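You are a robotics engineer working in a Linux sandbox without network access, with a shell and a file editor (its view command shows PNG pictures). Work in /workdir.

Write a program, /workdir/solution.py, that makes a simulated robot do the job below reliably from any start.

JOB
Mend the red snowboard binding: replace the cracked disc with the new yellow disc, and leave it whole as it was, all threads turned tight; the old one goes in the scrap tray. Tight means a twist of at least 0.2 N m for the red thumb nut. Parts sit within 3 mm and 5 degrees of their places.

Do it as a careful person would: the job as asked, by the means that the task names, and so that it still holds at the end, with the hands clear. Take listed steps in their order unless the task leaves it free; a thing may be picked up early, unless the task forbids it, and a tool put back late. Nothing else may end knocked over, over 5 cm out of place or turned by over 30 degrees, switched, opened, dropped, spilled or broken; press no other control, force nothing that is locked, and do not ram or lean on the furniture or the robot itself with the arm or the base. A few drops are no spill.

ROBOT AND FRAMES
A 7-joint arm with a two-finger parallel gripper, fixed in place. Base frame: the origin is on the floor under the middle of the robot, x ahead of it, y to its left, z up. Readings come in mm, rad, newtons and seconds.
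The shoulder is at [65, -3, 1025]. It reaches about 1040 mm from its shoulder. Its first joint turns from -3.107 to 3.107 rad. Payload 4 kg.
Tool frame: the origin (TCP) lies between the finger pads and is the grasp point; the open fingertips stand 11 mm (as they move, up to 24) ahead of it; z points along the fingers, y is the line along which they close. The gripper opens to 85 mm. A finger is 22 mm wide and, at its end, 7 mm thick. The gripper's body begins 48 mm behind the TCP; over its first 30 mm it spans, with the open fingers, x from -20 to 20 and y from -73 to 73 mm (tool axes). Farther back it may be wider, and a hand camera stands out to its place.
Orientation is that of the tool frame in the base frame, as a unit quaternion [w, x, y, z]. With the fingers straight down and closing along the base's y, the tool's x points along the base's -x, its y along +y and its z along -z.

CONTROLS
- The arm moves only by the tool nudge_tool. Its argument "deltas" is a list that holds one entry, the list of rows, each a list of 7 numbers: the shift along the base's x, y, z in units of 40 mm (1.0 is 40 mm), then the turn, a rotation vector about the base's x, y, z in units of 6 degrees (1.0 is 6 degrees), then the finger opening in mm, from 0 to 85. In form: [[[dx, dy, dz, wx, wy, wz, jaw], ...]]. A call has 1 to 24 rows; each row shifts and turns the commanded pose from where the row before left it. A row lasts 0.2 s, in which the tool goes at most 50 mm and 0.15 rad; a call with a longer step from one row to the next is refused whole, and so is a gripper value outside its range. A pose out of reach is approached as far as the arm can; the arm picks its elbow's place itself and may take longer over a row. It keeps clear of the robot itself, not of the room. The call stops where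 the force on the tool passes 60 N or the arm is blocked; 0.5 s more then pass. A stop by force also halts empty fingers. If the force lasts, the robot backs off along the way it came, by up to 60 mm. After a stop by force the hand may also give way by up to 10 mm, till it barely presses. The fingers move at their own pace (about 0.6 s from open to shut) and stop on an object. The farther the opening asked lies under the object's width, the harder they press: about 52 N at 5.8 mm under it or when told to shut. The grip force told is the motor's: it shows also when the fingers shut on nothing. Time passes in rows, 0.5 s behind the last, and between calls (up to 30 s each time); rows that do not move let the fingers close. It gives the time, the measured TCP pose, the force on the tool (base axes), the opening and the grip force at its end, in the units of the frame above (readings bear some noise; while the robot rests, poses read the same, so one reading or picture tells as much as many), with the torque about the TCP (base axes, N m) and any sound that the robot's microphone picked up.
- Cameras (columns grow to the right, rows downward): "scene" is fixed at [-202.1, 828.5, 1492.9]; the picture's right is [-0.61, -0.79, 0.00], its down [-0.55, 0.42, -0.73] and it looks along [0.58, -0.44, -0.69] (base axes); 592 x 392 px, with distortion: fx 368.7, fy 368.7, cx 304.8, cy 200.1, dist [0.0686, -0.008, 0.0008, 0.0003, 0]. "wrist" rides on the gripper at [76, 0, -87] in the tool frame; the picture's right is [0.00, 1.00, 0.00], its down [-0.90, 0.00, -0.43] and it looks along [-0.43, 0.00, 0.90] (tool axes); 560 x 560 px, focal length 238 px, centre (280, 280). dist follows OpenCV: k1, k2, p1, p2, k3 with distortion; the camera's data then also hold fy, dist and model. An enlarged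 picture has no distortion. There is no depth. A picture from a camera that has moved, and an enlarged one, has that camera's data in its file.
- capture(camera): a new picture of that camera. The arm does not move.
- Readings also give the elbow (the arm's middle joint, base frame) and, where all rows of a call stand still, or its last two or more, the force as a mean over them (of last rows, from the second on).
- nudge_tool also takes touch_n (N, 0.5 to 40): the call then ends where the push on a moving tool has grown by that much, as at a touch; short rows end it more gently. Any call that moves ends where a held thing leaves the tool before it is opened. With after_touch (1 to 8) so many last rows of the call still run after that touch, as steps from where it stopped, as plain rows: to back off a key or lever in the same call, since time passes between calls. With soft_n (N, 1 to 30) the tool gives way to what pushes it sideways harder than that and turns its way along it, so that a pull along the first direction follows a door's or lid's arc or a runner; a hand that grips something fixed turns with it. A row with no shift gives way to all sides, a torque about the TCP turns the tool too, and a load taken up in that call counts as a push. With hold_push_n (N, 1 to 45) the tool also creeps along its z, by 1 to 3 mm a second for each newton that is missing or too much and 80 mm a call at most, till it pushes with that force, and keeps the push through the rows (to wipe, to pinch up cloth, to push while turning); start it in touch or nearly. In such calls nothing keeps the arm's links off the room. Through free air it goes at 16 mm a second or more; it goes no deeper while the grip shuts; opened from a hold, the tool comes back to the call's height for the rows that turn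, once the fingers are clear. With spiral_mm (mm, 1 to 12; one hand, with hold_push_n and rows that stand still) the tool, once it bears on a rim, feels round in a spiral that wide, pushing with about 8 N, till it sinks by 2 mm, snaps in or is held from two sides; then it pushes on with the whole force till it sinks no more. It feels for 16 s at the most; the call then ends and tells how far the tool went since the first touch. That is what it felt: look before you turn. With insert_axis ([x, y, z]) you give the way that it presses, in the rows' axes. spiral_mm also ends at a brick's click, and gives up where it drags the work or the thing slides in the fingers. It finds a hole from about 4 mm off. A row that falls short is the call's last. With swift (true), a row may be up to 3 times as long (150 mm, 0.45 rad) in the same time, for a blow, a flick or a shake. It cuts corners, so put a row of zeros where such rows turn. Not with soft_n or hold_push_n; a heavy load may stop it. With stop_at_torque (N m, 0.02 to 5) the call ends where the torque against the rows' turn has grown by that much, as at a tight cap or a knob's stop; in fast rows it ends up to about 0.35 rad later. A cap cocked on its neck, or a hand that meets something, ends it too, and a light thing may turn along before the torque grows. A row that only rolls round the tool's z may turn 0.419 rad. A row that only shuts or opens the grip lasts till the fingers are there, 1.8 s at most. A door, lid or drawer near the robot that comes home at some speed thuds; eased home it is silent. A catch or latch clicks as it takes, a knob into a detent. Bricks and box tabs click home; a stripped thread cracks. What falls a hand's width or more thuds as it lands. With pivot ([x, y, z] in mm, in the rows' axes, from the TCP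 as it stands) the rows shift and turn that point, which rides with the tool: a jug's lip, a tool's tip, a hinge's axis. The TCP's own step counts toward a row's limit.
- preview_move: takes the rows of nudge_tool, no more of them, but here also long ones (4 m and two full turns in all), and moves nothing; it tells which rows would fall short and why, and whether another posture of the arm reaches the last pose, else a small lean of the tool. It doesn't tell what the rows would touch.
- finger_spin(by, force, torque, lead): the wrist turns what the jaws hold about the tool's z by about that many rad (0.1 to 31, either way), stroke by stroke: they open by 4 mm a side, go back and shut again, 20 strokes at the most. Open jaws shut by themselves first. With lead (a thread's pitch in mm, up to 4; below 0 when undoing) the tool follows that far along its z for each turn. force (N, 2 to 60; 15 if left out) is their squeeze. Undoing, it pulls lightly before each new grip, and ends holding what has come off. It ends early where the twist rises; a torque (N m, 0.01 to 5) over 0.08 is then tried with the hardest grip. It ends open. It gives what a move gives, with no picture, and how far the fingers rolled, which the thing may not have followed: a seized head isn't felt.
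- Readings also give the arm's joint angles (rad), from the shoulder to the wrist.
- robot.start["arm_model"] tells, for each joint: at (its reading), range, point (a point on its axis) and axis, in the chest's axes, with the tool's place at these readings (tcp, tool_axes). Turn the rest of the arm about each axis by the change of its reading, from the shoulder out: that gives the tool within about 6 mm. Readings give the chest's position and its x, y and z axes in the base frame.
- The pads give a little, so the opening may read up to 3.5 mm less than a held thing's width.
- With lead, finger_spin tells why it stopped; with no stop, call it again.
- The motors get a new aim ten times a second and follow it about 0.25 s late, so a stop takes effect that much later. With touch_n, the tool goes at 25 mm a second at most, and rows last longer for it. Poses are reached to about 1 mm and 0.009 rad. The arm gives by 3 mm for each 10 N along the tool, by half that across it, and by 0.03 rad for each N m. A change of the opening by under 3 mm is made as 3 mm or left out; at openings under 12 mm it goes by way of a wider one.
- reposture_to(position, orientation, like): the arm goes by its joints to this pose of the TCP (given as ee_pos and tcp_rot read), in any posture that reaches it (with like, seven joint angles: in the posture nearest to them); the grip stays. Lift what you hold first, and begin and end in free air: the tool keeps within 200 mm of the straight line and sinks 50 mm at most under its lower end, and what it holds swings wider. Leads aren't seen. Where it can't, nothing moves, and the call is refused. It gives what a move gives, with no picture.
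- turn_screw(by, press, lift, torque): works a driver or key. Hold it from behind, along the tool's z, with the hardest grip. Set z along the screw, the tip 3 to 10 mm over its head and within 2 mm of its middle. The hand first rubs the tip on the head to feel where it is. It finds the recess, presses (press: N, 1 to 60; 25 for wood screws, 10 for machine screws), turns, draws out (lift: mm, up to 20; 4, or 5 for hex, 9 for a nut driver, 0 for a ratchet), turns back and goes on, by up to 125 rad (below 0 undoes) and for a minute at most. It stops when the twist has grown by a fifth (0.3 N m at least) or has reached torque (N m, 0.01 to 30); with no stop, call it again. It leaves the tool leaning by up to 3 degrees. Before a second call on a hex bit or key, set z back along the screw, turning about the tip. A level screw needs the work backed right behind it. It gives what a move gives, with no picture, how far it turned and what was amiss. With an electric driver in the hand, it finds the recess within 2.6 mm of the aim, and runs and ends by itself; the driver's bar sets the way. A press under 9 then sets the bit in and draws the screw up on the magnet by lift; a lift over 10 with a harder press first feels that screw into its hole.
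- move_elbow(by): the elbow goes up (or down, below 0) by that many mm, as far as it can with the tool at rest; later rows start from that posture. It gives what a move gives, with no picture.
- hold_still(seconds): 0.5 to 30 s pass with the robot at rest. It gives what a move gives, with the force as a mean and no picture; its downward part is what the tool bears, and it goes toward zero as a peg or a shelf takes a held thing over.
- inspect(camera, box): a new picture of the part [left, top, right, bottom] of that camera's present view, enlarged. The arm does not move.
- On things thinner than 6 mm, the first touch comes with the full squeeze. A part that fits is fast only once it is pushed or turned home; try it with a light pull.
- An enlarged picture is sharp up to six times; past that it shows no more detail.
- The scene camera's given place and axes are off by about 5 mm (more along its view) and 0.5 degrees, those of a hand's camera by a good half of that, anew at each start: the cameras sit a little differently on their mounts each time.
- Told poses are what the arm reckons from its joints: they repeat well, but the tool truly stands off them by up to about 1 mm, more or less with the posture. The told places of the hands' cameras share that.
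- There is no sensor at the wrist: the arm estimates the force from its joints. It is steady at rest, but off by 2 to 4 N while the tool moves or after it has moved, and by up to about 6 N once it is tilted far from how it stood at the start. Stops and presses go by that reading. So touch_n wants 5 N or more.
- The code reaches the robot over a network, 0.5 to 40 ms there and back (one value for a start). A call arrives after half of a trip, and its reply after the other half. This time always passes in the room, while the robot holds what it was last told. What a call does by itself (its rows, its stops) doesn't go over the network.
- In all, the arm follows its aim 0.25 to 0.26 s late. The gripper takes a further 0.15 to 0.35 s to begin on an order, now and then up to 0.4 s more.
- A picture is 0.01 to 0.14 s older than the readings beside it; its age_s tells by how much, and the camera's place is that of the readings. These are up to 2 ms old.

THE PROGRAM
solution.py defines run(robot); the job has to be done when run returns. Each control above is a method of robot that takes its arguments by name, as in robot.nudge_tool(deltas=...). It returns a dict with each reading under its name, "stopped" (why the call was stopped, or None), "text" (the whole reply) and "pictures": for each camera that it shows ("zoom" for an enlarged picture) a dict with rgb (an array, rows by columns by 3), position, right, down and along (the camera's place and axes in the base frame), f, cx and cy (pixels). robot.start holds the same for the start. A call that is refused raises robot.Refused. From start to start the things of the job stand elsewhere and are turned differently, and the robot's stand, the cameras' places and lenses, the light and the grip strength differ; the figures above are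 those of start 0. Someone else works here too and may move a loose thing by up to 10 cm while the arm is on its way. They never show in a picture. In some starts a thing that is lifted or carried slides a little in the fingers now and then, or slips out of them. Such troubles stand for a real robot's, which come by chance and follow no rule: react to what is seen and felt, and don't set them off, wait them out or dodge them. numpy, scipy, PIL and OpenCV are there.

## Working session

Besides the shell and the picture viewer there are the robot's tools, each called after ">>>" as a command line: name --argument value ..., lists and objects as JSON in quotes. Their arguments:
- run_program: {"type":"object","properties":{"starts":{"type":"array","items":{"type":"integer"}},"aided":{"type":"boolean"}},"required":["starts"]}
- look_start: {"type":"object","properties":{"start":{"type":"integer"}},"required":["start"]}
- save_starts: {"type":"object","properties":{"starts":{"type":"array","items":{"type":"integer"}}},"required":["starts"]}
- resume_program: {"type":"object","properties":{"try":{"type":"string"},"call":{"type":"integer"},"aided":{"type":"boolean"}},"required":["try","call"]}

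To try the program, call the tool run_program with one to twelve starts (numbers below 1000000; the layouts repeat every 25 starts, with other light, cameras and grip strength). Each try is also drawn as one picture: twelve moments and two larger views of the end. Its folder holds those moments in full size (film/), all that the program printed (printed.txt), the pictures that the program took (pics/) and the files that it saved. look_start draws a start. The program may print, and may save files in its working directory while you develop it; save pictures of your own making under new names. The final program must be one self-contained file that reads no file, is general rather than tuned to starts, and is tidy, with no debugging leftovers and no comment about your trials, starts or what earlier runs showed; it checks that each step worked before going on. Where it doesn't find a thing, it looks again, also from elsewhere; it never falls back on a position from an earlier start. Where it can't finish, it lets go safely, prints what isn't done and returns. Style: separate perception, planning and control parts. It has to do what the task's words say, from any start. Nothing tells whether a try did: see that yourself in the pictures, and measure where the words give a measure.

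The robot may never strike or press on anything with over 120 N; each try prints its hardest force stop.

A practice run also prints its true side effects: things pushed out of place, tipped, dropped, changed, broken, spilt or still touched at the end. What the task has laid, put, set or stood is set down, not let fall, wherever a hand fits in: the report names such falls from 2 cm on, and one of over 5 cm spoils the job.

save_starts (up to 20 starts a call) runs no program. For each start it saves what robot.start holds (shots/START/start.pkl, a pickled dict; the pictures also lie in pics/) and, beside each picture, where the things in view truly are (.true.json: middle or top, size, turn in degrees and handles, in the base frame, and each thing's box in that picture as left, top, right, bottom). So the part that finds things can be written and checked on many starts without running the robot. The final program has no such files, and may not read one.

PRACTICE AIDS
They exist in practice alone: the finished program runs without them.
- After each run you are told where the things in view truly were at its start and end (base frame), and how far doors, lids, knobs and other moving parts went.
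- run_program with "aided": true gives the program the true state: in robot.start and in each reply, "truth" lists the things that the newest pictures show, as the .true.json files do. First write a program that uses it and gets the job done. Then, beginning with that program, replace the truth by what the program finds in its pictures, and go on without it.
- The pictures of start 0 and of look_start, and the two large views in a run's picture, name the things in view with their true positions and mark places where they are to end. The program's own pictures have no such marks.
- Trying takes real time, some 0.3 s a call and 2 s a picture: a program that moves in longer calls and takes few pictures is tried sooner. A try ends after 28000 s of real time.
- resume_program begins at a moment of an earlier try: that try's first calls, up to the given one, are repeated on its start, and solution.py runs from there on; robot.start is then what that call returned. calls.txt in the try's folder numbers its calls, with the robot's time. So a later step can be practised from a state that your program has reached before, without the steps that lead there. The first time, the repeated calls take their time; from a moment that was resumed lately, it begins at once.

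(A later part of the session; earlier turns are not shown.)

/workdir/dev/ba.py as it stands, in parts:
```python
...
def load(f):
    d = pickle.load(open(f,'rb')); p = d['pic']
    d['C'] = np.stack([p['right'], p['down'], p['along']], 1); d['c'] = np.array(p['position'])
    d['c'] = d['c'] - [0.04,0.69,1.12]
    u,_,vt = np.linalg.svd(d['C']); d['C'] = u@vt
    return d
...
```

```bash
cd /workdir; cat src/a_head.py src/b_mesh.py src/c_hand.py src/d_vision.py
```

```text
"""Replace the cracked disc of the red snowboard binding by the yellow one.

Lengths are in mm, angles in degrees, poses are 4 x 4 matrices.  The bench frame has its origin
on the board's top under the middle of the disc, x toward the heel, y toward the nose and z up.
Each part is modelled in that frame as it sits in the whole binding, so "in place" is the identity.
"""
import cv2
import numpy as np
from scipy.spatial.transform import Rotation


class Trouble(Exception):
    """A step did not work and could not be put right."""


# ================================================================ geometry

def shift(x=0.0, y=0.0, z=0.0):
    pose = np.eye(4)
    pose[:3, 3] = x, y, z
    return pose


def spin(vector):
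    """Rotation by a rotation vector given in degrees."""
    pose = np.eye(4)
    pose[:3, :3] = cv2.Rodrigues(np.radians(np.array(vector, float)))[0]
    return pose


def rot_x(angle):
    return spin((angle, 0, 0))


def rot_y(angle):
    return spin((0, angle, 0))


def rot_z(angle):
    return spin((0, 0, angle))


def inv(pose):
    return np.linalg.inv(pose)


def apply(pose, points):
    return np.asarray(points, float) @ pose[:3, :3].T + pose[:3, 3]


def about(point, turn):
    """The rotation `turn` made about a point."""
    return shift(*point) @ turn @ shift(*-np.asarray(point, float))


def rotvec(pose):
    return Rotation.from_matrix(pose[:3, :3]).as_rotvec(degrees=True)


def length(vector):
    return float(np.linalg.norm(vector))


def unit(vectors):
    vectors = np.asarray(vectors, float)
    return vectors / np.maximum(np.linalg.norm(vectors, axis=-1, keepdims=True), 1e-9)


def heading(vector):
    return float(np.degrees(np.arctan2(vector[1], vector[0])))


def tilt_of(pose):
    return float(np.degrees(np.arccos(np.clip(pose[2, 2], -1, 1))))


def wrap(angle, period=360):
    return (angle + period / 2) % period - period / 2


# ================================================================ shapes of the parts

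OPEN_AIR, RED, YELLOW, BEIGE, DARK, GREY, METAL, SLOT, HAND = range(9)


class Mesh:
    """Closed triangle surfaces with a material for each triangle, and their edges."""

    def __init__(self, solids):
        points, faces, materials = [], [], []
        count = 0
        for solid_points, solid_faces, material in solids:
            points.append(solid_points)
            faces.append(solid_faces + count)
            materials.append(np.full(len(solid_faces), material))
            count += len(solid_points)
        self.points = np.vstack(points)
        self.faces = np.vstack(faces)
        self.materials = np.concatenate(materials)
        sides = np.sort(self.faces[:, [0, 1, 1, 2, 2, 0]].reshape(-1, 2), axis=1)
        order = np.lexsort(sides.T)
        self.edges = sides[order[::2]]
        self.edge_faces = order.reshape(-1, 2) // 3
        self.middle = (self.points.min(0) + self.points.max(0)) / 2
        self.radius = float(np.linalg.norm(self.points - self.middle, axis=1).max())


def loft(rings, material):
    """The solid through a series of convex rings with equally many corners."""
    rings = np.asarray(rings, float)
    count, corners = rings.shape[:2]
    index = np.arange(count * corners).reshape(count, corners)
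    after = np.roll(index, -1, axis=1)
    faces = [np.stack([index[:-1], after[:-1], after[1:]], -1).reshape(-1, 3),
             np.stack([index[:-1], after[1:], index[1:]], -1).reshape(-1, 3)]
    for k in range(1, corners - 1):
        faces.append([index[0, [0, k + 1, k]], index[-1, [0, k, k + 1]]])
    faces = np.vstack(faces)
    points = rings.reshape(-1, 3)
    if np.linalg.det(points[faces]).sum() < 0:
        faces = faces[:, ::-1]
    return points, faces, material


def prism(outline, bottom, top, material, pose=np.eye(4)):
    return loft([apply(pose, [(x, y, z) for x, y in outline]) for z in (bottom, top)], material)


def block(x, y, half_x, half_y, bottom, top, material, pose=np.eye(4)):
    outline = [(x + i * half_x, y + j * half_y) for i, j in ((-1, -1), (1, -1), (1, 1), (-1, 1))]
    return prism(outline, bottom, top, material, pose)


def rounded(x, y, half_x, half_y, radius, steps=6):
    """Outline of a rectangle with round corners."""
    outline = []
    for quarter, (i, j) in enumerate(((1, 1), (-1, 1), (-1, -1), (1, -1))):
        for angle in np.radians(90 * quarter + 90 * (np.arange(steps) + 0.5) / steps):
            outline.append((x + i * (half_x - radius) + radius * np.cos(angle),
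                            y + j * (half_y - radius) + radius * np.sin(angle)))
    return outline


def circle(x, radius, steps=6):
    return rounded(x, 0, radius, radius, radius, steps)


def tip_reach(jaw):
    """How far the fingertips stand ahead of the TCP at this opening."""
    return 11 + 57.15 * (np.sqrt(1 - (jaw / 114.3 - 0.094) ** 2) - 0.76)


def hand_mesh(jaw):
    """A generous outline of the gripper in the tool frame, to tell what it hides."""
    y, z = jaw / 2, tip_reach(jaw)
    solids = [block(0, 0, 24, 40, -100, -47, HAND)]
    for side in (-1, 1):
        solids.append(block(0, side * (y + 4), 12, 4.5, z - 39, z + 1, HAND))
        links = [(z - 6, 9, y + 6, y + 14), (z - 28, 15, y + 5, y + 23), (z - 38, 21, y + 4, y + 34),
                 (-62, 21, min(y + 4, 5), max(y + 36, 62)), (-100, 21, 5, 75)]
        solids.append(loft([[(-x, side * a, h), (x, side * a, h), (x, side * b, h), (-x, side * b, h)]
                            for h, x, a, b in links], HAND))
    return Mesh(solids)


# ================================================================ perception: pictures and model fits

HUES = {RED: 3, YELLOW: 4, BEIGE: 5}


def hue_scores(rgb):
    """How red, yellow and beige each pixel is, from 0 to 1."""
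    r, g, b = np.moveaxis(rgb, -1, 0)
    red = (r - g - np.abs(g - b)) / (r + 25)
    yellow = (g - b - 0.6 * np.abs(r - g)) / (np.maximum(r, g) + 25)
    beige = np.minimum(yellow * 2.2, (0.42 - yellow) * 4)
    return np.clip(np.dstack([red / 0.45, (yellow - 0.1) / 0.25, beige / 0.35]), 0, 1)


class View:
    """A picture with its pinhole camera; `tool` and `jaw` tell where the hand stood in it."""

    def __init__(self, picture, pose, balance=(1, 1, 1), tool=None, jaw=None):
        self.pose, self.tool, self.jaw = pose, tool, jaw
        self.f = float(picture["f"])
        self.centre = np.array([picture["cx"], picture["cy"]], float) - 0.5
        rgb = np.asarray(picture["rgb"])[..., :3]
        if picture.get("dist") is not None:
            lens = np.array([[self.f, 0, self.centre[0]], [0, picture.get("fy", self.f), self.centre[1]], [0, 0, 1]])
            plain = lens.copy()
            plain[1, 1] = self.f
            rgb = cv2.undistort(rgb, lens, np.array(picture["dist"], float), None, plain)
        rgb = cv2.GaussianBlur(rgb.astype(np.float32), (0, 0), 0.6) * np.float32(balance)
        self.image = np.dstack([rgb, hue_scores(rgb)]).astype(np.float32)
        self.size = np.array(rgb.shape[1::-1])

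    def hue(self, material):
        return self.image[..., HUES[material]]

    def pixels(self, local):
        """Pixels of points given in the camera's frame."""
        return local[..., :2] / np.maximum(local[..., 2:], 1e-3) * self.f + self.centre

    def project(self, points):
        return self.pixels(apply(inv(self.pose), points))

    def rays(self, pixels):
        flat = (np.asarray(pixels, float) - self.centre) / self.f
        return np.concatenate([flat, np.ones(flat.shape[:-1] + (1,))], -1)

    def on_level(self, pixels, z):
        """Where the pixels' rays meet the level z."""
        rays = self.rays(pixels) @ self.pose[:3, :3].T
        return self.pose[:3, 3] + rays * (z - self.pose[2, 3]) / np.minimum(rays[..., 2:], -1e-3)

    def holds(self, pixels, margin=0):
        return np.all((pixels >= margin) & (pixels <= self.size - 1 - margin), axis=-1)

    def sample(self, pixels):
        """Colour and hue scores at an array (n, m, 2) of pixel places."""
        where = np.asarray(pixels, np.float32)
        return np.dstack([cv2.remap(part, where, None, cv2.INTER_LINEAR, borderMode=cv2.BORDER_REPLICATE)
                          for part in (self.image[..., :3], self.image[..., 3:])])

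    def hand(self):
        return [] if self.tool is None else [(hand_mesh(round(self.jaw)), self.tool)]


class Cover:
    """Tells which surface of a set of placed meshes a camera's rays meet first."""

    def __init__(self, view, bodies):
        corners, materials = [np.zeros((0, 3, 3))], [np.zeros(0, int)]
        for mesh, pose in list(bodies) + view.hand():
            triangles = apply(inv(view.pose) @ pose, mesh.points)[mesh.faces]
            facing = np.linalg.det(triangles) < -1e-6
            corners.append(triangles[facing])
            materials.append(mesh.materials[facing])
        corners = np.concatenate(corners)
        self.view = view
        self.materials = np.append(np.concatenate(materials), OPEN_AIR)
        self.walls = np.cross(corners, np.roll(corners, -1, axis=1)).astype(np.float32)
        self.volumes = np.linalg.det(corners).astype(np.float32)

    def first(self, pixels):
        """Depth and material of the nearest surface at each pixel."""
        rays = self.view.rays(pixels).astype(np.float32)
        a, b, c = (rays @ self.walls[:, k].T for k in range(3))
        depth = np.full((len(rays), len(self.materials)), 1e6, np.float32)
        depth[:, -1] = 1e5
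        row, face = np.nonzero((a <= 0) & (b <= 0) & (c <= 0))
        depth[row, face] = self.volumes[face] / np.minimum(a[row, face] + b[row, face] + c[row, face], -1e-6)
        nearest = depth.argmin(1)
        return depth[np.arange(len(rays)), nearest], self.materials[nearest]


class Outline:
    """Points on the visible contours of one placed mesh, and the picture's edges next to them."""

    def __init__(self, view, mesh, pose, cover, spacing=4.0):
        local = apply(inv(view.pose) @ pose, mesh.points)
        facing = np.linalg.det(local[mesh.faces]) < 0
        pair = facing[mesh.edge_faces]
        chosen = (pair[:, 0] != pair[:, 1]) & (local[mesh.edges, 2].min(1) > 15)
        edges = mesh.edges[chosen]
        faces = np.where(pair[chosen, 0], mesh.edge_faces[chosen, 0], mesh.edge_faces[chosen, 1])
        flat = view.pixels(local)
        along = flat[edges[:, 1]] - flat[edges[:, 0]]
        normals = unit(along[:, ::-1] * (1, -1))
        inward = flat[mesh.faces[faces]].mean(1) - flat[edges[:, 0]]
        normals *= np.where((normals * inward).sum(1) > 0, -1, 1)[:, None]
        ends = np.concatenate([[0], np.cumsum(np.minimum(np.linalg.norm(along, axis=1), 600))])
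        marks = np.arange(spacing / 2, ends[-1], max(spacing, ends[-1] / 900))
        which = np.searchsorted(ends, marks) - 1
        share = ((marks - ends[which]) / np.diff(ends)[which])[:, None]
        seen = local[edges[which, 0]] * (1 - share) + local[edges[which, 1]] * share
        pixels, normals = view.pixels(seen), normals[which]
        outside = cover.first(pixels + 2.5 * normals)
        keep = (view.holds(pixels, 4) & (cover.first(pixels)[0] > seen[:, 2] - 0.7)
                & (outside[1] != HAND) & (outside[1] != mesh.materials[faces[which]])
                & ((outside[0] > seen[:, 2] - 8) | (outside[1] == OPEN_AIR)))
        self.view, self.ends, self.share = view, edges[which][keep], share[keep]
        self.points = mesh.points[self.ends[:, 0]] * (1 - self.share) + mesh.points[self.ends[:, 1]] * self.share
        self.pixels, self.normals = pixels[keep], normals[keep]
        self.inside, self.outside = mesh.materials[faces[which]][keep], outside[1][keep]
        self.hued = np.isin(self.inside, list(HUES)) | np.isin(self.outside, list(HUES))
        self.hued &= self.inside != SLOT
        self.found = np.zeros(len(self.points), bool)
        self.targets = self.pixels

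    def search(self, reach):
        """Find each point's edge within `reach` pixels: by hue where a side has one, else by contrast."""
        if not len(self.points):
            return self
        step = 0.5 if reach <= 8 else 1.0
        gap = 2
        offsets = np.arange(-round(reach / step) - 3 * gap, round(reach / step) + 3 * gap + 1) * step
        line = self.pixels[:, None] + self.normals[:, None] * offsets[:, None]
        across = self.normals[:, None, ::-1] * (1, -1)
        profile = sum(self.view.sample(line + k * across) for k in (-1.2, 0, 1.2)) / 3
        contrast = np.linalg.norm(profile[:, gap:-3 * gap, :3] - profile[:, 3 * gap:-gap, :3], axis=2)
        drop = profile[:, :-4 * gap] - profile[:, 4 * gap:]
        offsets = offsets[2 * gap:-2 * gap]
        strength = contrast / (25 + 0.3 * profile[:, 2 * gap:-2 * gap, :3].max(2))
        for side, sign in ((self.outside, -1), (self.inside, 1)):
            for material, channel in HUES.items():
                rows = self.hued & (side == material)
                strength[rows] = sign * drop[rows, :, channel]
        rows = np.arange(len(strength))
        best = (strength * np.exp(-0.5 * (offsets / reach) ** 2)).argmax(1)
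        near = np.abs(offsets - offsets[best, None]) <= 1.6
        peak = np.where(near, contrast, 0).argmax(1)
        inner = np.clip(peak, 1, len(offsets) - 2)
        before, top, after = (contrast[rows, inner + k] for k in (-1, 0, 1))
        fraction = np.clip(0.5 * (after - before) / np.maximum(2 * top - before - after, 1e-3), -1, 1)
        self.targets = self.pixels + self.normals * (offsets[inner] + fraction * step)[:, None]
        self.found = (strength[rows, best] > 0.2) & (peak == inner) & (self.hued | (reach <= 4))
        return self

    def misses(self, in_camera):
        """Pixel distances to the found edges if the mesh has this pose in the camera's frame."""
        return ((self.view.pixels(apply(in_camera, self.points)) - self.targets) * self.normals).sum(1)


def solve(residuals, values, spread, scale, rounds=3):
    """Robust Gauss-Newton; `spread` is how far each unknown is expected to lie from zero."""
    values, prior = np.array(values, float), np.diag(1 / np.square(spread))
    for _ in range(rounds):
        now = residuals(values)
        slopes = np.stack([(residuals(values + 0.01 * axis) - now) / 0.01 for axis in np.eye(len(values))], 1)
        weights = 1 / (1 + (now / scale) ** 2) / max(scale, 1.5) ** 2
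        values -= np.linalg.solve(slopes.T @ (slopes * weights[:, None]) + prior,
                                  slopes.T @ (weights * now) + prior @ values)
    return values
```

```bash
cd /workdir; cat dev/core.py dev/shapes.py dev/lib.py
```

```text
import sys, types, glob, pickle
sys.path.insert(0,'/workdir/dev')
import numpy as np, cv2
np.set_printoptions(suppress=True, precision=2, linewidth=200)
S=types.ModuleType('S')
exec(compile(''.join(open(f).read() for f in sorted(glob.glob('/workdir/src/*.py'))),'S','exec'),S.__dict__)
def draw(view, bodies, scale=1, outl=None, hand=False):
    im=(255*(np.clip(view.image[...,:3],0,255)/255)**.75).astype(np.uint8)
    im=cv2.resize(im,None,fx=scale,fy=scale,interpolation=cv2.INTER_CUBIC)
    cov=S.Cover(view,bodies)
    for m,p in bodies:
        o=S.Outline(view,m,p,cov)
        for q,h in zip(o.pixels,o.hued): cv2.circle(im,tuple(((q+.5)*scale-.5).round().astype(int).tolist()),1 if scale>1 else 0,(0,255,0) if h else (0,255,255),-1)
    if hand:
        g=np.stack(np.meshgrid(np.arange(0,560,5),np.arange(0,560,5)),-1).reshape(-1,2)
        for q in g[cov.first(g)[1]==S.HAND]: cv2.circle(im,tuple((q*scale).astype(int).tolist()),0,(255,0,255),-1)
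    return im
def sheet(ims, cols=3, f='/workdir/pics/m.png'):
    h=max(i.shape[0] for i in ims); w=max(i.shape[1] for i in ims)
    W=np.zeros((h*((len(ims)+cols-1)//cols),w*cols,3),np.uint8)
    for k,i in enumerate(ims): W[(k//cols)*h:(k//cols)*h+i.shape[0],(k%cols)*w:(k%cols)*w+i.shape[1]]=i
    cv2.imwrite(f,W[...,::-1])
# parametric shapes for offline fitting
import numpy as np
from scipy.interpolate import CubicSpline
PSI=np.radians([0,12,24,36,48,60,72,90])
PAR=dict(
 sock=[-35,40,62.5,13.7,6.5,18,33], slot=[9.5,2.7], tab=[9,2.2,18,46],
 plate=[4,90,52,22], rail=[3,61,53.5,5.2,17.5], peg=[-64,68,4,10.5,14,1.8],
 hb_bx=list(48+42*np.cos(PSI)), hb_by=list(64.5*np.sin(PSI[1:])), hb_z0=[35.3],
 hb_tx=[106,105,102,96,85,72,63,50], hb_ty=[13,26,37,48,56,61,64.5], hb_tz=[137,137,135.5,127,100,64,58,57], hb_t=[4],
 pad=[91.5,73,130,15,4,9],
 st_y=[16.7,32,45.6,56,62.3,64.7], st_z=[95,93.3,88.4,80.6,70.5,58.7,46], st_w=[22,21.5,20,17.5,14.5,11.5,9], st_t=[4.4],
 buckle=[55,73,7.5,12,3.3,52],
 fb_x=[-84,-68,-44,-14,32,60,81,93], fb_w=[23,38,38,27,27,31,28,12], fb_z=[28,33.7], stripe=[-69,8,52,1.5,20],
 fb_toe=[-65,13,22], fb_heel=[69,12,22],
 disc=[44,5,8,38], bar=[40,15,16.5], hole=[25,3.3], nut=[12.3,10,3], stud=[2.6,23])
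def build(S,p):
    globals().update({k:getattr(S,k) for k in dir(S) if not k.startswith('_')})
    M={}
    x0,x1,y,hx,hy,z0,z1=p['sock']; s=[]
    for x in (x0,x1):
        for j in (-1,1):
            s+=[block(x,j*y,hx,hy,z0,z1,RED),block(x,j*y,*p['slot'],z1-1,z1+.05,SLOT),block(x,j*y,hx,hy,5,z0,DARK)]
    c,hx,hy,r=p['plate']; s.append(prism(rounded(c,0,hx,hy,r,4),0,5,DARK))
    c,hx,yy,hy,zt=p['rail']; s+=[block(c,j*yy,hx,hy,5,zt,DARK) for j in (-1,1)]
    a,b,r,za,zb,r2=p['peg']
    for x in (a,b): s.append(loft([[(u,v,z) for u,v in circle(x,rr,3)] for z,rr in ((5,r),(za,r),(zb,r2))],RED))
    M['base']=s
    tabs=lambda x:[block(x,j*y,*p['tab'],DARK) for j in (-1,1)]
    mir=lambda v,sg=1:np.r_[sg*np.array(v[:0:-1]),v]
    bot=np.c_[mir(p['hb_bx']),mir([0]+list(p['hb_by']),-1),np.full(15,p['hb_z0'][0])]
    top=np.c_[mir(p['hb_tx']),mir([0]+list(p['hb_ty']),-1),mir(p['hb_tz'])]
    t=np.gradient(bot,axis=0); n=unit(np.c_[-t[:,1],t[:,0],0*t[:,0]])*p['hb_t'][0]
    x,za,zb,hy,th,lean=p['pad']
    M['highback']=[loft(np.stack([bot,top,top+n,bot+n],1),RED),block(-th/2,0,th/2,hy,0,zb-za,GREY,shift(x,0,za)@rot_y(lean))]+tabs(x1)
    k=np.arange(-6,7); u=np.linspace(-6,6,25)
    yy,zz,ww=[CubicSpline(k,v)(u) for v in (mir([0]+list(p['st_y']),-1),mir(p['st_z']),mir(p['st_w']))]
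    c=np.c_[np.full(25,x0),yy,zz]; t=np.gradient(c,axis=0); n=unit(np.c_[0*yy,t[:,2],-t[:,1]])*p['st_t'][0]; w=np.c_[ww,0*ww,0*ww]
    by,bz,hx,hl,ht,ang=p['buckle']
    M['strap']=[loft(np.stack([c-w,c+w,c+w+n,c-w+n],1),RED)]+[block(0,0,hx,hl,-ht,ht,METAL,shift(x0,j*by,bz)@rot_x(-j*ang)) for j in (-1,1)]+tabs(x0)
    za,zb=p['fb_z']; a,d,b,hx,hy=p['stripe']
    M['footbed']=[loft([[(x,-w,za),(x,w,za),(x,w,zb),(x,-w,zb)] for x,w in zip(p['fb_x'],p['fb_w'])],GREY)]+[block(x,0,hx,hy,zb-1,34,RED) for x in (a,a+d,a+2*d,b,b+d)]+[block(v[0],0,v[1],v[2],5,za,GREY) for v in (p['fb_toe'],p['fb_heel'])]
    r,za,zb,r2=p['disc']; hx,hy,zt=p['bar']; h,hr=p['hole']
    for name,m in (('new',YELLOW),('old',BEIGE)):
        M[name]=[prism(circle(0,r,10),za,zb,m),prism(circle(0,r2),0.5,za,m),prism(rounded(0,0,hx,hy,hy),zb,zt,m)]+[prism(circle(j*h,hr,3),zt-1,zt+.05,DARK) for j in (-1,1)]
    r,hh,hr=p['nut']
    M['nut']=[prism(circle(0,r),0,hh,RED),prism(circle(0,hr,3),-.05,hh+.05,SLOT)]
    M['studs']=[prism(circle(j*h,p['stud'][0],3),0,p['stud'][1],METAL) for j in (-1,1)]
    return M
import numpy as np, pickle, time
np.set_printoptions(suppress=True, linewidth=200)
from scipy.spatial.transform import Rotation as Rot
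from PIL import Image

def quat_R(q):
    return Rot.from_quat([q[1], q[2], q[3], q[0]]).as_matrix()
def R_quat(R):
    x,y,z,w = Rot.from_matrix(R).as_quat(); return [w,x,y,z]
def Rz(d): return Rot.from_euler('z', d, degrees=True).as_matrix()
def Ry(d): return Rot.from_euler('y', d, degrees=True).as_matrix()
def Rx(d): return Rot.from_euler('x', d, degrees=True).as_matrix()
DOWN = np.diag([-1., 1., -1.])

class Arm:
    def __init__(s, robot):
        s.r = robot; s.last = robot.start; s.jaw = 85.; s.n = 0
        s.O = np.zeros(3); s.B = np.eye(3)
    def frame(s, O, yaw):
        s.O = np.array(O, float); s.B = Rz(yaw)
    @property
    def p(s): return s.B.T @ (np.array(s.last['ee_pos']) - s.O)
    @property
    def R(s): return s.B.T @ quat_R(s.last['tcp_rot'])
    @property
    def F(s): return s.B.T @ np.array(s.last['wrist_force'])
    def log(s, tag=''):
        r = s.last
        if getattr(s,'quiet',False) and not r['stopped']: return
        e = Rot.from_matrix(s.R @ DOWN.T).as_euler('xyz', degrees=True)
        extra = [l for l in r['text'].split('\n') if not l.startswith(('time_s','ee_pos','tcp_rot','wrist_','grip_w','grasp_f','joint a','elbow','chest','truth','joints allow'))]
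        print(f"[{r['time_s']:.1f}] {tag} p={np.round(s.p,1)} e={np.round(e,1)} F={np.round(s.F,1)} T={np.round(s.B.T@np.array(r['wrist_torque']),2)} w={r['grip_width']} g={r['grasp_force']} j7={r['joint angles'][6]} {' | '.join(x[:90] for x in extra)}")
    def rows(s, p, R, jaw, step=40., ang=0.13):
        d = s.B @ (np.array(p, float) - s.p)
        w = s.B @ Rot.from_matrix(R @ s.R.T).as_rotvec()
        n = max(1, int(np.ceil(max(np.linalg.norm(d)/step, np.linalg.norm(w)/ang))))
        return [list(d/n/40) + list(np.degrees(w)/n/6) + [jaw]] * n
    def go(s, p=None, R=None, jaw=None, step=40., tag='go', **kw):
        if jaw is not None: s.jaw = float(jaw)
        p = s.p if p is None else np.array(p, float)
        R = s.R if R is None else R
        while True:
            rows = s.rows(p, R, s.jaw, step)
            s.last = s.r.nudge_tool(deltas=[rows[:24]], **kw)
            if len(rows) <= 24 or s.last['stopped']: break
        s.log(tag)
        return s.last
    def rel(s, d, **kw): return s.go(s.p + np.array(d, float), **kw)
    def grip(s, jaw, n=4):
        s.jaw = float(jaw)
        s.last = s.r.nudge_tool(deltas=[[[0,0,0,0,0,0,s.jaw]]*n]); s.log('grip')
    def shot(s, name, cam='wrist', box=None):
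        r = s.r.capture(camera=cam) if box is None else s.r.inspect(camera=cam, box=box)
        pic = list(r['pictures'].values())[0]
        pickle.dump(dict(pic=pic, ee=r.get('ee_pos', s.last['ee_pos']), q=r.get('tcp_rot', s.last['tcp_rot']), truth=r.get('truth'), O=s.O, B=s.B), open(name + '.pkl', 'wb'))
        Image.fromarray(pic['rgb']).save(name + '.png')
        return pic
    def look(s, target, dist, yaw, pitch):
        """camera looks at target; yaw 0 = looks toward +x of frame; pitch = degrees off straight down"""
        R = Rz(yaw) @ Ry(-(pitch - 25.45)) @ DOWN
        along = R @ np.array([-0.43, 0, 0.903])
        cam = np.array(target, float) - dist * along
        return cam - R @ np.array([76., 0, -87]), R

def thing(truth, name):
    if isinstance(truth, dict): truth = truth.get('things', truth)
    for t in truth:
        if t['name'] == name: return t

def project(pic, P):
    d = np.asarray(P, float) - pic['position']
    z = d @ pic['along']
    return np.stack([pic['cx'] + pic['f'] * (d @ pic['right']) / z, pic['cy'] + pic['f'] * (d @ pic['down']) / z], -1)
def zoom(a, name, P, half):
    pic = a.r.capture(camera='wrist')['pictures']['wrist']
    u, v = project(pic, a.O + a.B @ np.array(P, float))
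    u = min(max(u, half), 560 - half); v = min(max(v, half), 560 - half)
    return a.shot(name, box=[int(u - half), int(v - half), int(u + half), int(v + half)])

def tool(yaw, tilt=0): return Rz(yaw) @ Ry(-tilt) @ DOWN
def yaw_of(a): return np.degrees(np.arctan2(-a.R[1,0], -a.R[0,0])) % 360
def turn(a, p, yaw, tilt=0):
    y0 = yaw_of(a)
    d = (yaw - y0 + 180) % 360 - 180
    d = min([d, d + 360, d - 360], key=lambda v: abs(np.degrees(a.last['joint angles'][6]) + v))
    yaw = y0 + d
    n = int(np.ceil(abs(yaw - y0) / 150))
    p0 = a.p
    for k in range(1, n + 1):
        a.go(p0 + (np.array(p) - p0) * k / n, tool(y0 + (yaw - y0) * k / n, tilt))
    if n == 0: a.go(p, tool(yaw, tilt))
def tr(a, *names):
    t = a.r.capture(camera='wrist')['truth']; t2 = a.r.capture(camera='scene')['truth']
    seen = set()
    for x in t + t2:
        if x['name'] in seen or (names and not any(n in x['name'] for n in names)): continue
        seen.add(x['name'])
        print('   T', x['name'], np.round(a.B.T @ (np.array(x.get('centre', x.get('top'))) - a.O), 1), {k: v for k, v in x.items() if k not in ('name', 'centre', 'top')})
def orbit(a, name, P, half, views, zsafe=960):
    for k, (yaw, pitch, dist) in enumerate(views):
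        p, R = a.look(P, dist, yaw, pitch)
        a.quiet = True
        if a.p[2] < zsafe - 5: a.go([a.p[0], a.p[1], zsafe])
        turn(a, [p[0], p[1], max(p[2], zsafe)], yaw, pitch - 25.45)
        a.go(p, R); a.grip(a.jaw, 2)
        a.quiet = False
        zoom(a, f'{name}{k}', P, half)
    if a.p[2] < zsafe - 5: a.go([a.p[0], a.p[1], zsafe])
```

```bash
cd /workdir; cat dev/fitshape.py dev/meas.py dev/mont.py dev/e1.py; ls shots/1 shots/1/pics; ls runs/010_start0 runs/010_start0/film; python3 -c "
import pickle
d=pickle.load(open('shots/1/start.pkl','rb'))
print(d.keys()); 
for k,v in d['pictures'].items(): print(k,{a:(b if a!='rgb' else b.shape) for a,b in v.items()})
print(d['arm_model'])
"; cat shots/1/pics/*scene.true.json | head -c 2500
```

```text
from core import *
import meas, shapes, json, os
I=np.eye(4)
def mkview(f,jaw=85):
    d=meas.view(f); P=np.eye(4); P[:3,:3]=d['C']; P[:3,3]=d['c']-[0,0,772]
    T=np.eye(4); T[:3,:3]=meas.B.T@meas.qR(d['q']); T[:3,3]=meas.B.T@(d['ee']-meas.O)-[0,0,772]
    return S.View(d['pic'],P,tool=T,jaw=jaw)
# poses: name -> (initial, free axes)
POSES=dict(home=(I,[]),sp=(S.shift(85.3,-160,-18),[0,1,5]),hp=(S.shift(-152.7,-160,-35.3),[0,1,2,5]),fp=(S.shift(0,135.6,-5),[0,1,5]),
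  n0=(S.shift(25,0,16.5),[]),n1=(S.shift(-25,0,16.5),[]),yel=(S.shift(193,170,-32.5)@S.rot_z(105),[0,1,5]),held=(S.shift(0,0,76),[0,1,2,3,4,5]))
whole=[('base','home'),('old','home'),('nut','n0'),('nut','n1')]
SC=[]
for k in range(14): SC.append((f'runs/004_start0/v{k}z.pkl',whole+[('footbed','home'),('highback','home'),('strap','home')],85))
for k in range(4): SC.append((f'runs/007_start0/strap{k}.pkl',[('strap','sp'),('highback','home'),('base','home'),('footbed','home')],85))
for k in range(5): SC.append((f'runs/007_start0/hb{k}.pkl',whole+[('footbed','home'),('highback','home'),('strap','sp')],85))
for k in range(4): SC.append((f'runs/007_start0/hp{k}.pkl',[('highback','hp'),('strap','sp')],85))
for k in range(4): SC.append((f'runs/007_start0/fb{k}.pkl',whole+[('footbed','home'),('highback','hp'),('strap','sp')],85))
for k in range(5): SC.append((f'runs/007_start0/nut{k}.pkl',whole+[('footbed','fp'),('highback','hp'),('strap','sp')],85))
for k in range(2): SC.append((f'runs/010_start0/yel{k}.pkl',[('new','yel')],85))
SC.append(('runs/010_start0/d2z.pkl',[('old','held')],30))
V=[mkview(f,j) for f,b,j in SC]; V0=[v.pose.copy() for v in V]
st=pickle.load(open('dev/shape.pkl','rb')) if os.path.exists('dev/shape.pkl') else dict(p={k:np.array(v,float) for k,v in shapes.PAR.items()},pose={k:np.zeros(6) for k in POSES},view=np.zeros((len(V),6)))
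def tw(x): return S.shift(*x[:3])@S.spin(x[3:])
def P(n,x=None): return POSES[n][0]@tw(st['pose'][n] if x is None else x)
def meshes(p): return {k:S.Mesh(v) for k,v in shapes.build(S,p).items()}
def pts(p): return {k:np.vstack([s[0] for s in v]) for k,v in shapes.build(S,p).items()}
def setviews():
    for k,v in enumerate(V): v.pose=V0[k]@tw(st['view'][k])
setviews()
def step(reach,scale,views=True):
    M=meshes(st['p']); obs=[]
    for k,(f,b,j) in enumerate(SC):
        cov=S.Cover(V[k],[(M[m],P(n)) for m,n in b])
        for m,n in b:
            o=S.Outline(V[k],M[m],P(n),cov).search(reach)
            if o.found.any(): obs.append((k,m,n,o))
    def r1(ob,PT,vp=None,pp=None):
        k,m,n,o=ob; X=PT[m][o.ends[:,0]]*(1-o.share)+PT[m][o.ends[:,1]]*o.share
        T=S.inv(V[k].pose if vp is None else vp)@(P(n) if pp is None else pp)
        return ((V[k].pixels(S.apply(T,X))-o.targets)*o.normals).sum(1)[o.found]
    PT=pts(st['p']); R=[r1(ob,PT) for ob in obs]; r=np.concatenate(R); cols=[]; names=[]; prior=[]; cur=[]
    for key in st['p']:
        for i in range(len(st['p'][key])):
            q={a:b.copy() for a,b in st['p'].items()}; q[key][i]+=.01; Q=pts(q); ch={m for m in Q if abs(Q[m]-PT[m]).max()>0}
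            cols.append(np.concatenate([(r1(ob,Q)-x)/.01 if ob[1] in ch else 0*x for ob,x in zip(obs,R)])); names.append(('p',key,i)); prior.append(1.5 if key[:2] in('hb','st','fb','pa','bu') else .4); cur.append(st['p'][key][i]-shapes.PAR[key][i])
    for n in POSES:
        for i in POSES[n][1]:
            pp=P(n,st['pose'][n]+.01*np.eye(6)[i]); cols.append(np.concatenate([(r1(ob,PT,pp=pp)-x)/.01 if ob[2]==n else 0*x for ob,x in zip(obs,R)])); names.append(('pose',n,i)); prior.append(3); cur.append(st['pose'][n][i])
    for k in range(len(V)):
        for i in range(6):
            vp=V0[k]@tw(st['view'][k]+.01*np.eye(6)[i]); cols.append(np.concatenate([(r1(ob,PT,vp=vp)-x)/.01 if ob[0]==k else 0*x for ob,x in zip(obs,R)])); names.append(('view',k,i)); prior.append(.15 if i<3 else .03); cur.append(st['view'][k][i])
    J=np.stack(cols,1).astype(np.float32); w=1/(1+(r/scale)**2)/4; Pm=np.diag(1/np.array(prior)**2)
    d=-np.linalg.solve(J.T@(J*w[:,None].astype(np.float32))+Pm,J.T@(w*r)+Pm@np.array(cur))
    for (a,b,i),x in zip(names,d): st[a][b][i]+=x
    setviews()
    print(reach,len(r),'med',np.median(abs(r)).round(3),{m:np.median(abs(np.concatenate([x for ob,x in zip(obs,R) if ob[1]==m]))).round(2).item() for m in {ob[1] for ob in obs}})
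def show(ks,scale=1,hand=False):
    M=meshes(st['p']); sheet([draw(V[k],[(M[m],P(n)) for m,n in SC[k][1]],scale,hand=hand) for k in ks],3 if scale==1 else 2)
if __name__=='__main__':
    for reach,scale in [(12,4),(10,3),(8,2),(6,2),(4,1.5),(4,1),(4,1),(3,.7),(3,.7)]: step(reach,scale)
    pickle.dump(st,open('dev/shape.pkl','wb'))
    for k,v in st['p'].items(): print(k,v.round(1).tolist())
    print({k:v.round(1).tolist() for k,v in st['pose'].items()}, st['view'].mean(0), st['view'].std(0))
    show([13,3,25,17,32,38],hand=True)
import sys; sys.path.insert(0,'/workdir/dev')
from ba import *
X0 = np.load('/workdir/dev/X0.npy')
O = np.array([449.,350.,0]); B = Rot.from_euler('z',45,degrees=True).as_matrix()
def view(f, x=X0, O=O, B=B):
    d = load(f); C,c = pose(d,x); d['C']=B.T@C; d['c']=B.T@(c-O); return d
def proj(d,P):
    q=(np.asarray(P,float)-d['c'])@d['C']; p=d['pic']
    return np.stack([p['cx']+p['f']*q[...,0]/q[...,2]-.5, p['cy']+p['f']*q[...,1]/q[...,2]-.5],-1)
def ortho(d, ax, val, r0, r1, s=6, grid=10, gamma=0.7):
    """plane ax=val; r0 horizontal range, r1 vertical range (drawn upward)"""
    o=[k for k in range(3) if k!=ax]
    a=r0[0]+(np.arange(int((r0[1]-r0[0])*s))+.5)/s; b=r1[1]-(np.arange(int((r1[1]-r1[0])*s))+.5)/s
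    A,Bb=np.meshgrid(a,b); P=np.zeros(A.shape+(3,)); P[...,ax]=val; P[...,o[0]]=A; P[...,o[1]]=Bb
    uv=proj(d,P).astype(np.float32)
    im=cv2.remap(d['pic']['rgb'],uv[...,0],uv[...,1],cv2.INTER_CUBIC)
    im=(255*(im/255.)**gamma).astype(np.uint8)
    ov=im.copy()
    for g in range(int(np.ceil(r0[0]/grid))*grid,int(r0[1])+1,grid):
        u=int(round((g-r0[0])*s-.5)); cv2.line(ov,(u,0),(u,im.shape[0]),(0,255,0),1)
    for g in range(int(np.ceil(r1[0]/grid))*grid,int(r1[1])+1,grid):
        v=int(round((r1[1]-g)*s-.5)); cv2.line(ov,(0,v),(im.shape[1],v),(0,255,0),1)
    im=cv2.addWeighted(im,.72,ov,.28,0)
    for g in range(int(np.ceil(r0[0]/grid))*grid,int(r0[1])+1,grid):
        cv2.putText(im,str(g),(int((g-r0[0])*s)-10,12),0,.4,(255,255,0),1)
    for g in range(int(np.ceil(r1[0]/grid))*grid,int(r1[1])+1,grid):
        cv2.putText(im,str(g),(0,int((r1[1]-g)*s)+4),0,.4,(255,255,0),1)
    return im
def save(ims, f='/workdir/pics/m.png', vert=True):
    if vert:
        w=max(i.shape[1] for i in ims); im=np.vstack([np.pad(i,((0,2),(0,w-i.shape[1]),(0,0))) for i in ims])
    else:
        h=max(i.shape[0] for i in ims); im=np.hstack([np.pad(i,((0,h-i.shape[0]),(0,2),(0,0))) for i in ims])
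    cv2.imwrite(f,im[...,::-1])
def tri(Ci,ci,Cj,cj,a,b):
    A=a@Ci.T; Bv=b@Cj.T; t=cj-ci; ab=(A*Bv).sum(1); ta=A@t; tb=Bv@t
    s=(ta-ab*tb)/(1-ab**2); u=(ab*ta-tb)/(1-ab**2)
    p=ci+s[:,None]*A; q=cj+u[:,None]*Bv
    return (p+q)/2, np.linalg.norm(p-q,axis=1), np.degrees(np.arccos(ab))
import sys
from PIL import Image
out=sys.argv[1]; cols=int(sys.argv[2]); rot=int(sys.argv[3]); fs=sys.argv[4:]
ims=[Image.open(f).convert('RGB').rotate(rot) for f in fs]
w=max(i.width for i in ims); h=max(i.height for i in ims)
W=Image.new('RGB',(w*cols,h*((len(ims)+cols-1)//cols)))
for k,i in enumerate(ims): W.paste(i,((k%cols)*w,(k//cols)*h))
W.save(out)
def run(robot):
    a = Arm(robot); a.quiet=True
    a.frame([449, 350, 0], 45)
    a.go([-50, 50, 1050], tool(-60)); turn(a,[0,0,950],180)
    def step(d, n=1, hold=0):
        rows=[list(a.B@np.array(d)/40/n)+[0,0,0,85]]*n+[[0,0,0,0,0,0,85]]*hold
        p0=a.p; a.last=robot.nudge_tool(deltas=[rows]); c=a.last['pictures']['wrist']['position'] if a.last.get('pictures') else None
        tot[:]+=d
        e = Rot.from_matrix(a.R @ tool(180).T).as_euler('xyz', degrees=True)
        print(d,n,hold,'err',np.round(a.p-tot,2),np.round(e,2),np.round(a.F,1), c)
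    tot=np.array([0,0,950.])
    for d in [[0,0,0],[0,0,0],[0,0,-10],[0,0,0],[0,0,-10],[0,0,-1],[0,0,-1],[0,0,-.3],[0,0,-.3],[0,0,.3],[0,0,.3],[0,0,1],[0,0,10],[10,0,0],[.3,0,0],[.3,0,0],[-.3,0,0],[-.3,0,0],[0,.3,0],[0,.3,0],[0,-.3,0],[0,-.3,0]]:
        step(d)
    for d in [[0,0,-10],[0,0,-10],[0,0,10],[0,0,10],[0,10,0],[0,-10,0]]: step(d,10,3)
shots/1:
pics
start.pkl

shots/1/pics:
000_scene.json
000_scene.png
000_scene.true.json
000_wrist.json
000_wrist.png
000_wrist.true.json
runs/010_start0:
base0.pkl
base0.png
base1.pkl
base1.png
base2.pkl
base2.png
base3.pkl
base3.png
base4.pkl
base4.png
calls.txt
d0.pkl
d0.png
d1.pkl
d1.png
d2.pkl
d2.png
d2z.pkl
d2z.png
d_scene.pkl
d_scene.png
film
film.png
pics
printed.txt
solution.py
stud0.pkl
stud0.png
stud1.pkl
stud1.png
stud2.pkl
stud2.png
yel0.pkl
yel0.png
yel1.pkl
yel1.png

runs/010_start0/film:
00_339s.png
01_409s.png
02_423s.png
03_507s.png
04_577s.png
05_628s.png
06_628s.png
07_642s.png
08_670s.png
09_679s.png
10_718s.png
11_726s.png
dict_keys(['stopped', 'text', 'time_s', 'ee_pos', 'tcp_rot', 'wrist_force', 'wrist_torque', 'grip_width', 'grasp_force', 'joint angles', 'elbow', 'chest position', 'chest axes', 'pictures', 'arm_model'])
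scene {'position': array([ 663.1, -403.6, 1625. ]), 'right': array([0.9156, 0.4021, 0.    ]), 'down': array([ 0.3034, -0.6908, -0.6564]), 'along': array([-0.2639,  0.601 , -0.7544]), 'f': 324.4, 'cx': 304.8, 'cy': 200.1, 'fy': 324.4, 'dist': array([ 0.0686, -0.008 ,  0.0008,  0.0003,  0.    ]), 'model': 'radial', 'age_s': 0.015, 'rgb': (392, 592, 3)}
wrist {'position': array([ 179.4,  276.8, 1196.3]), 'right': array([1.9e-03, 1.0e+00, 9.0e-04]), 'down': array([ 0.9034, -0.0021,  0.4289]), 'along': array([ 0.4289,  0.    , -0.9034]), 'f': 237.5, 'cx': 280.0, 'cy': 280.0, 'age_s': 0.015, 'rgb': (560, 560, 3)}
{'at': [0.93427, 0.05969, -0.01798, 1.5968, 0.00017, 1.48493, 2.18864], 'range': [[-3.05433, 3.05433], [-2.19911, 2.19911], [-3.05433, 3.05433], [0.03491, 2.53073], [-3.05433, 3.05433], [-2.04204, 2.04204], [-3.05433, 3.05433]], 'point': [[60.0, 0.0, -128.4], [64.3, -3.2, 0.0], [76.9, 3.1, 210.0], [79.2, 16.9, 420.0], [194.4, 189.8, 402.2], [255.4, 275.9, 393.1], [255.2, 276.1, 225.7]], 'axis': [[0.0, 0.0, 1.0], [-0.8042, 0.5944, 0.0], [-0.0354, -0.0479, -0.9982], [-0.8147, 0.5799, 0.0011], [-0.5777, -0.8118, 0.0856], [-0.8147, 0.5799, 0.001], [0.0006, -0.0008, 1.0]], 'slides': [False, False, False, False, False, False, False], 'tcp': [255.1, 276.2, 83.6], 'tool_axes': [[-1.0, 0.0007, 0.0006], [0.0007, 1.0, 0.0008], [-0.0006, 0.0008, -1.0]]}
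{"time_s": 0.0, "things": [{"name": "red baseplate", "centre": [346.0, 388.0, 788.0], "size": [138.0, 180.0, 33.0], "yaw": -45.0, "tilt": 0, "foot_top_z": [772.0, 805.0], "box": [281, 157, 333, 193]}, {"name": "yellow disc", "centre": [298.0, 689.0, 748.0], "size": [88.0, 88.0, 16.0], "yaw": -105.0, "tilt": 0, "foot_top_z": [740.0, 756.0], "box": [313, 127, 333, 140]}, {"name": "red-striped footbed", "centre": [346.0, 389.0, 792.0], "size": [76.0, 177.0, 29.0], "yaw": -45.0, "tilt": 0, "foot_top_z": [777.0, 806.0], "box": [282, 161, 329, 186]}, {"name": "red highback", "centre": [391.0, 434.0, 849.0], "size": [129.0, 76.0, 119.0], "yaw": -45.0, "tilt": 0, "foot_top_z": [790.0, 909.0], "box": [307, 138, 336, 181]}, {"name": "red strap", "centre": [318.0, 361.0, 829.0], "size": [132.0, 44.0, 77.0], "yaw": -45.0, "tilt": 0, "foot_top_z": [790.0, 867.0], "box": [288, 154, 306, 187]}, {"name": "cracked disc", "centre": [343.0, 385.0, 781.0], "size": [88.0, 88.0, 16.0], "yaw": -45.0, "tilt": 0, "foot_top_z": [772.0, 789.0], "box": [298, 174, 318, 184]}, {"name": "bind scrap", "top": [61.0, 723.0, 744.0], "size": [144.0, 119.0], "yaw": 137.0}, {"name": "blue strap", "centre": [544.0, 134.0, 829.0], "size": [132.0, 44.0, 77.0], "yaw": -45.0, "tilt": 0, "foot_top_z": [790.0, 867.0], "box": [324, 219, 349, 262]}]}
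```

```bash
cd /workdir; python3 dev/mont.py pics/m.png 3 0 shots/{0,1,2,3,4,5,6,7,8,9,10,11}/pics/*scene.png; python3 -c "
from PIL import Image; print(Image.open('pics/m.png').size)"
```

```text
(1776, 1568)
```

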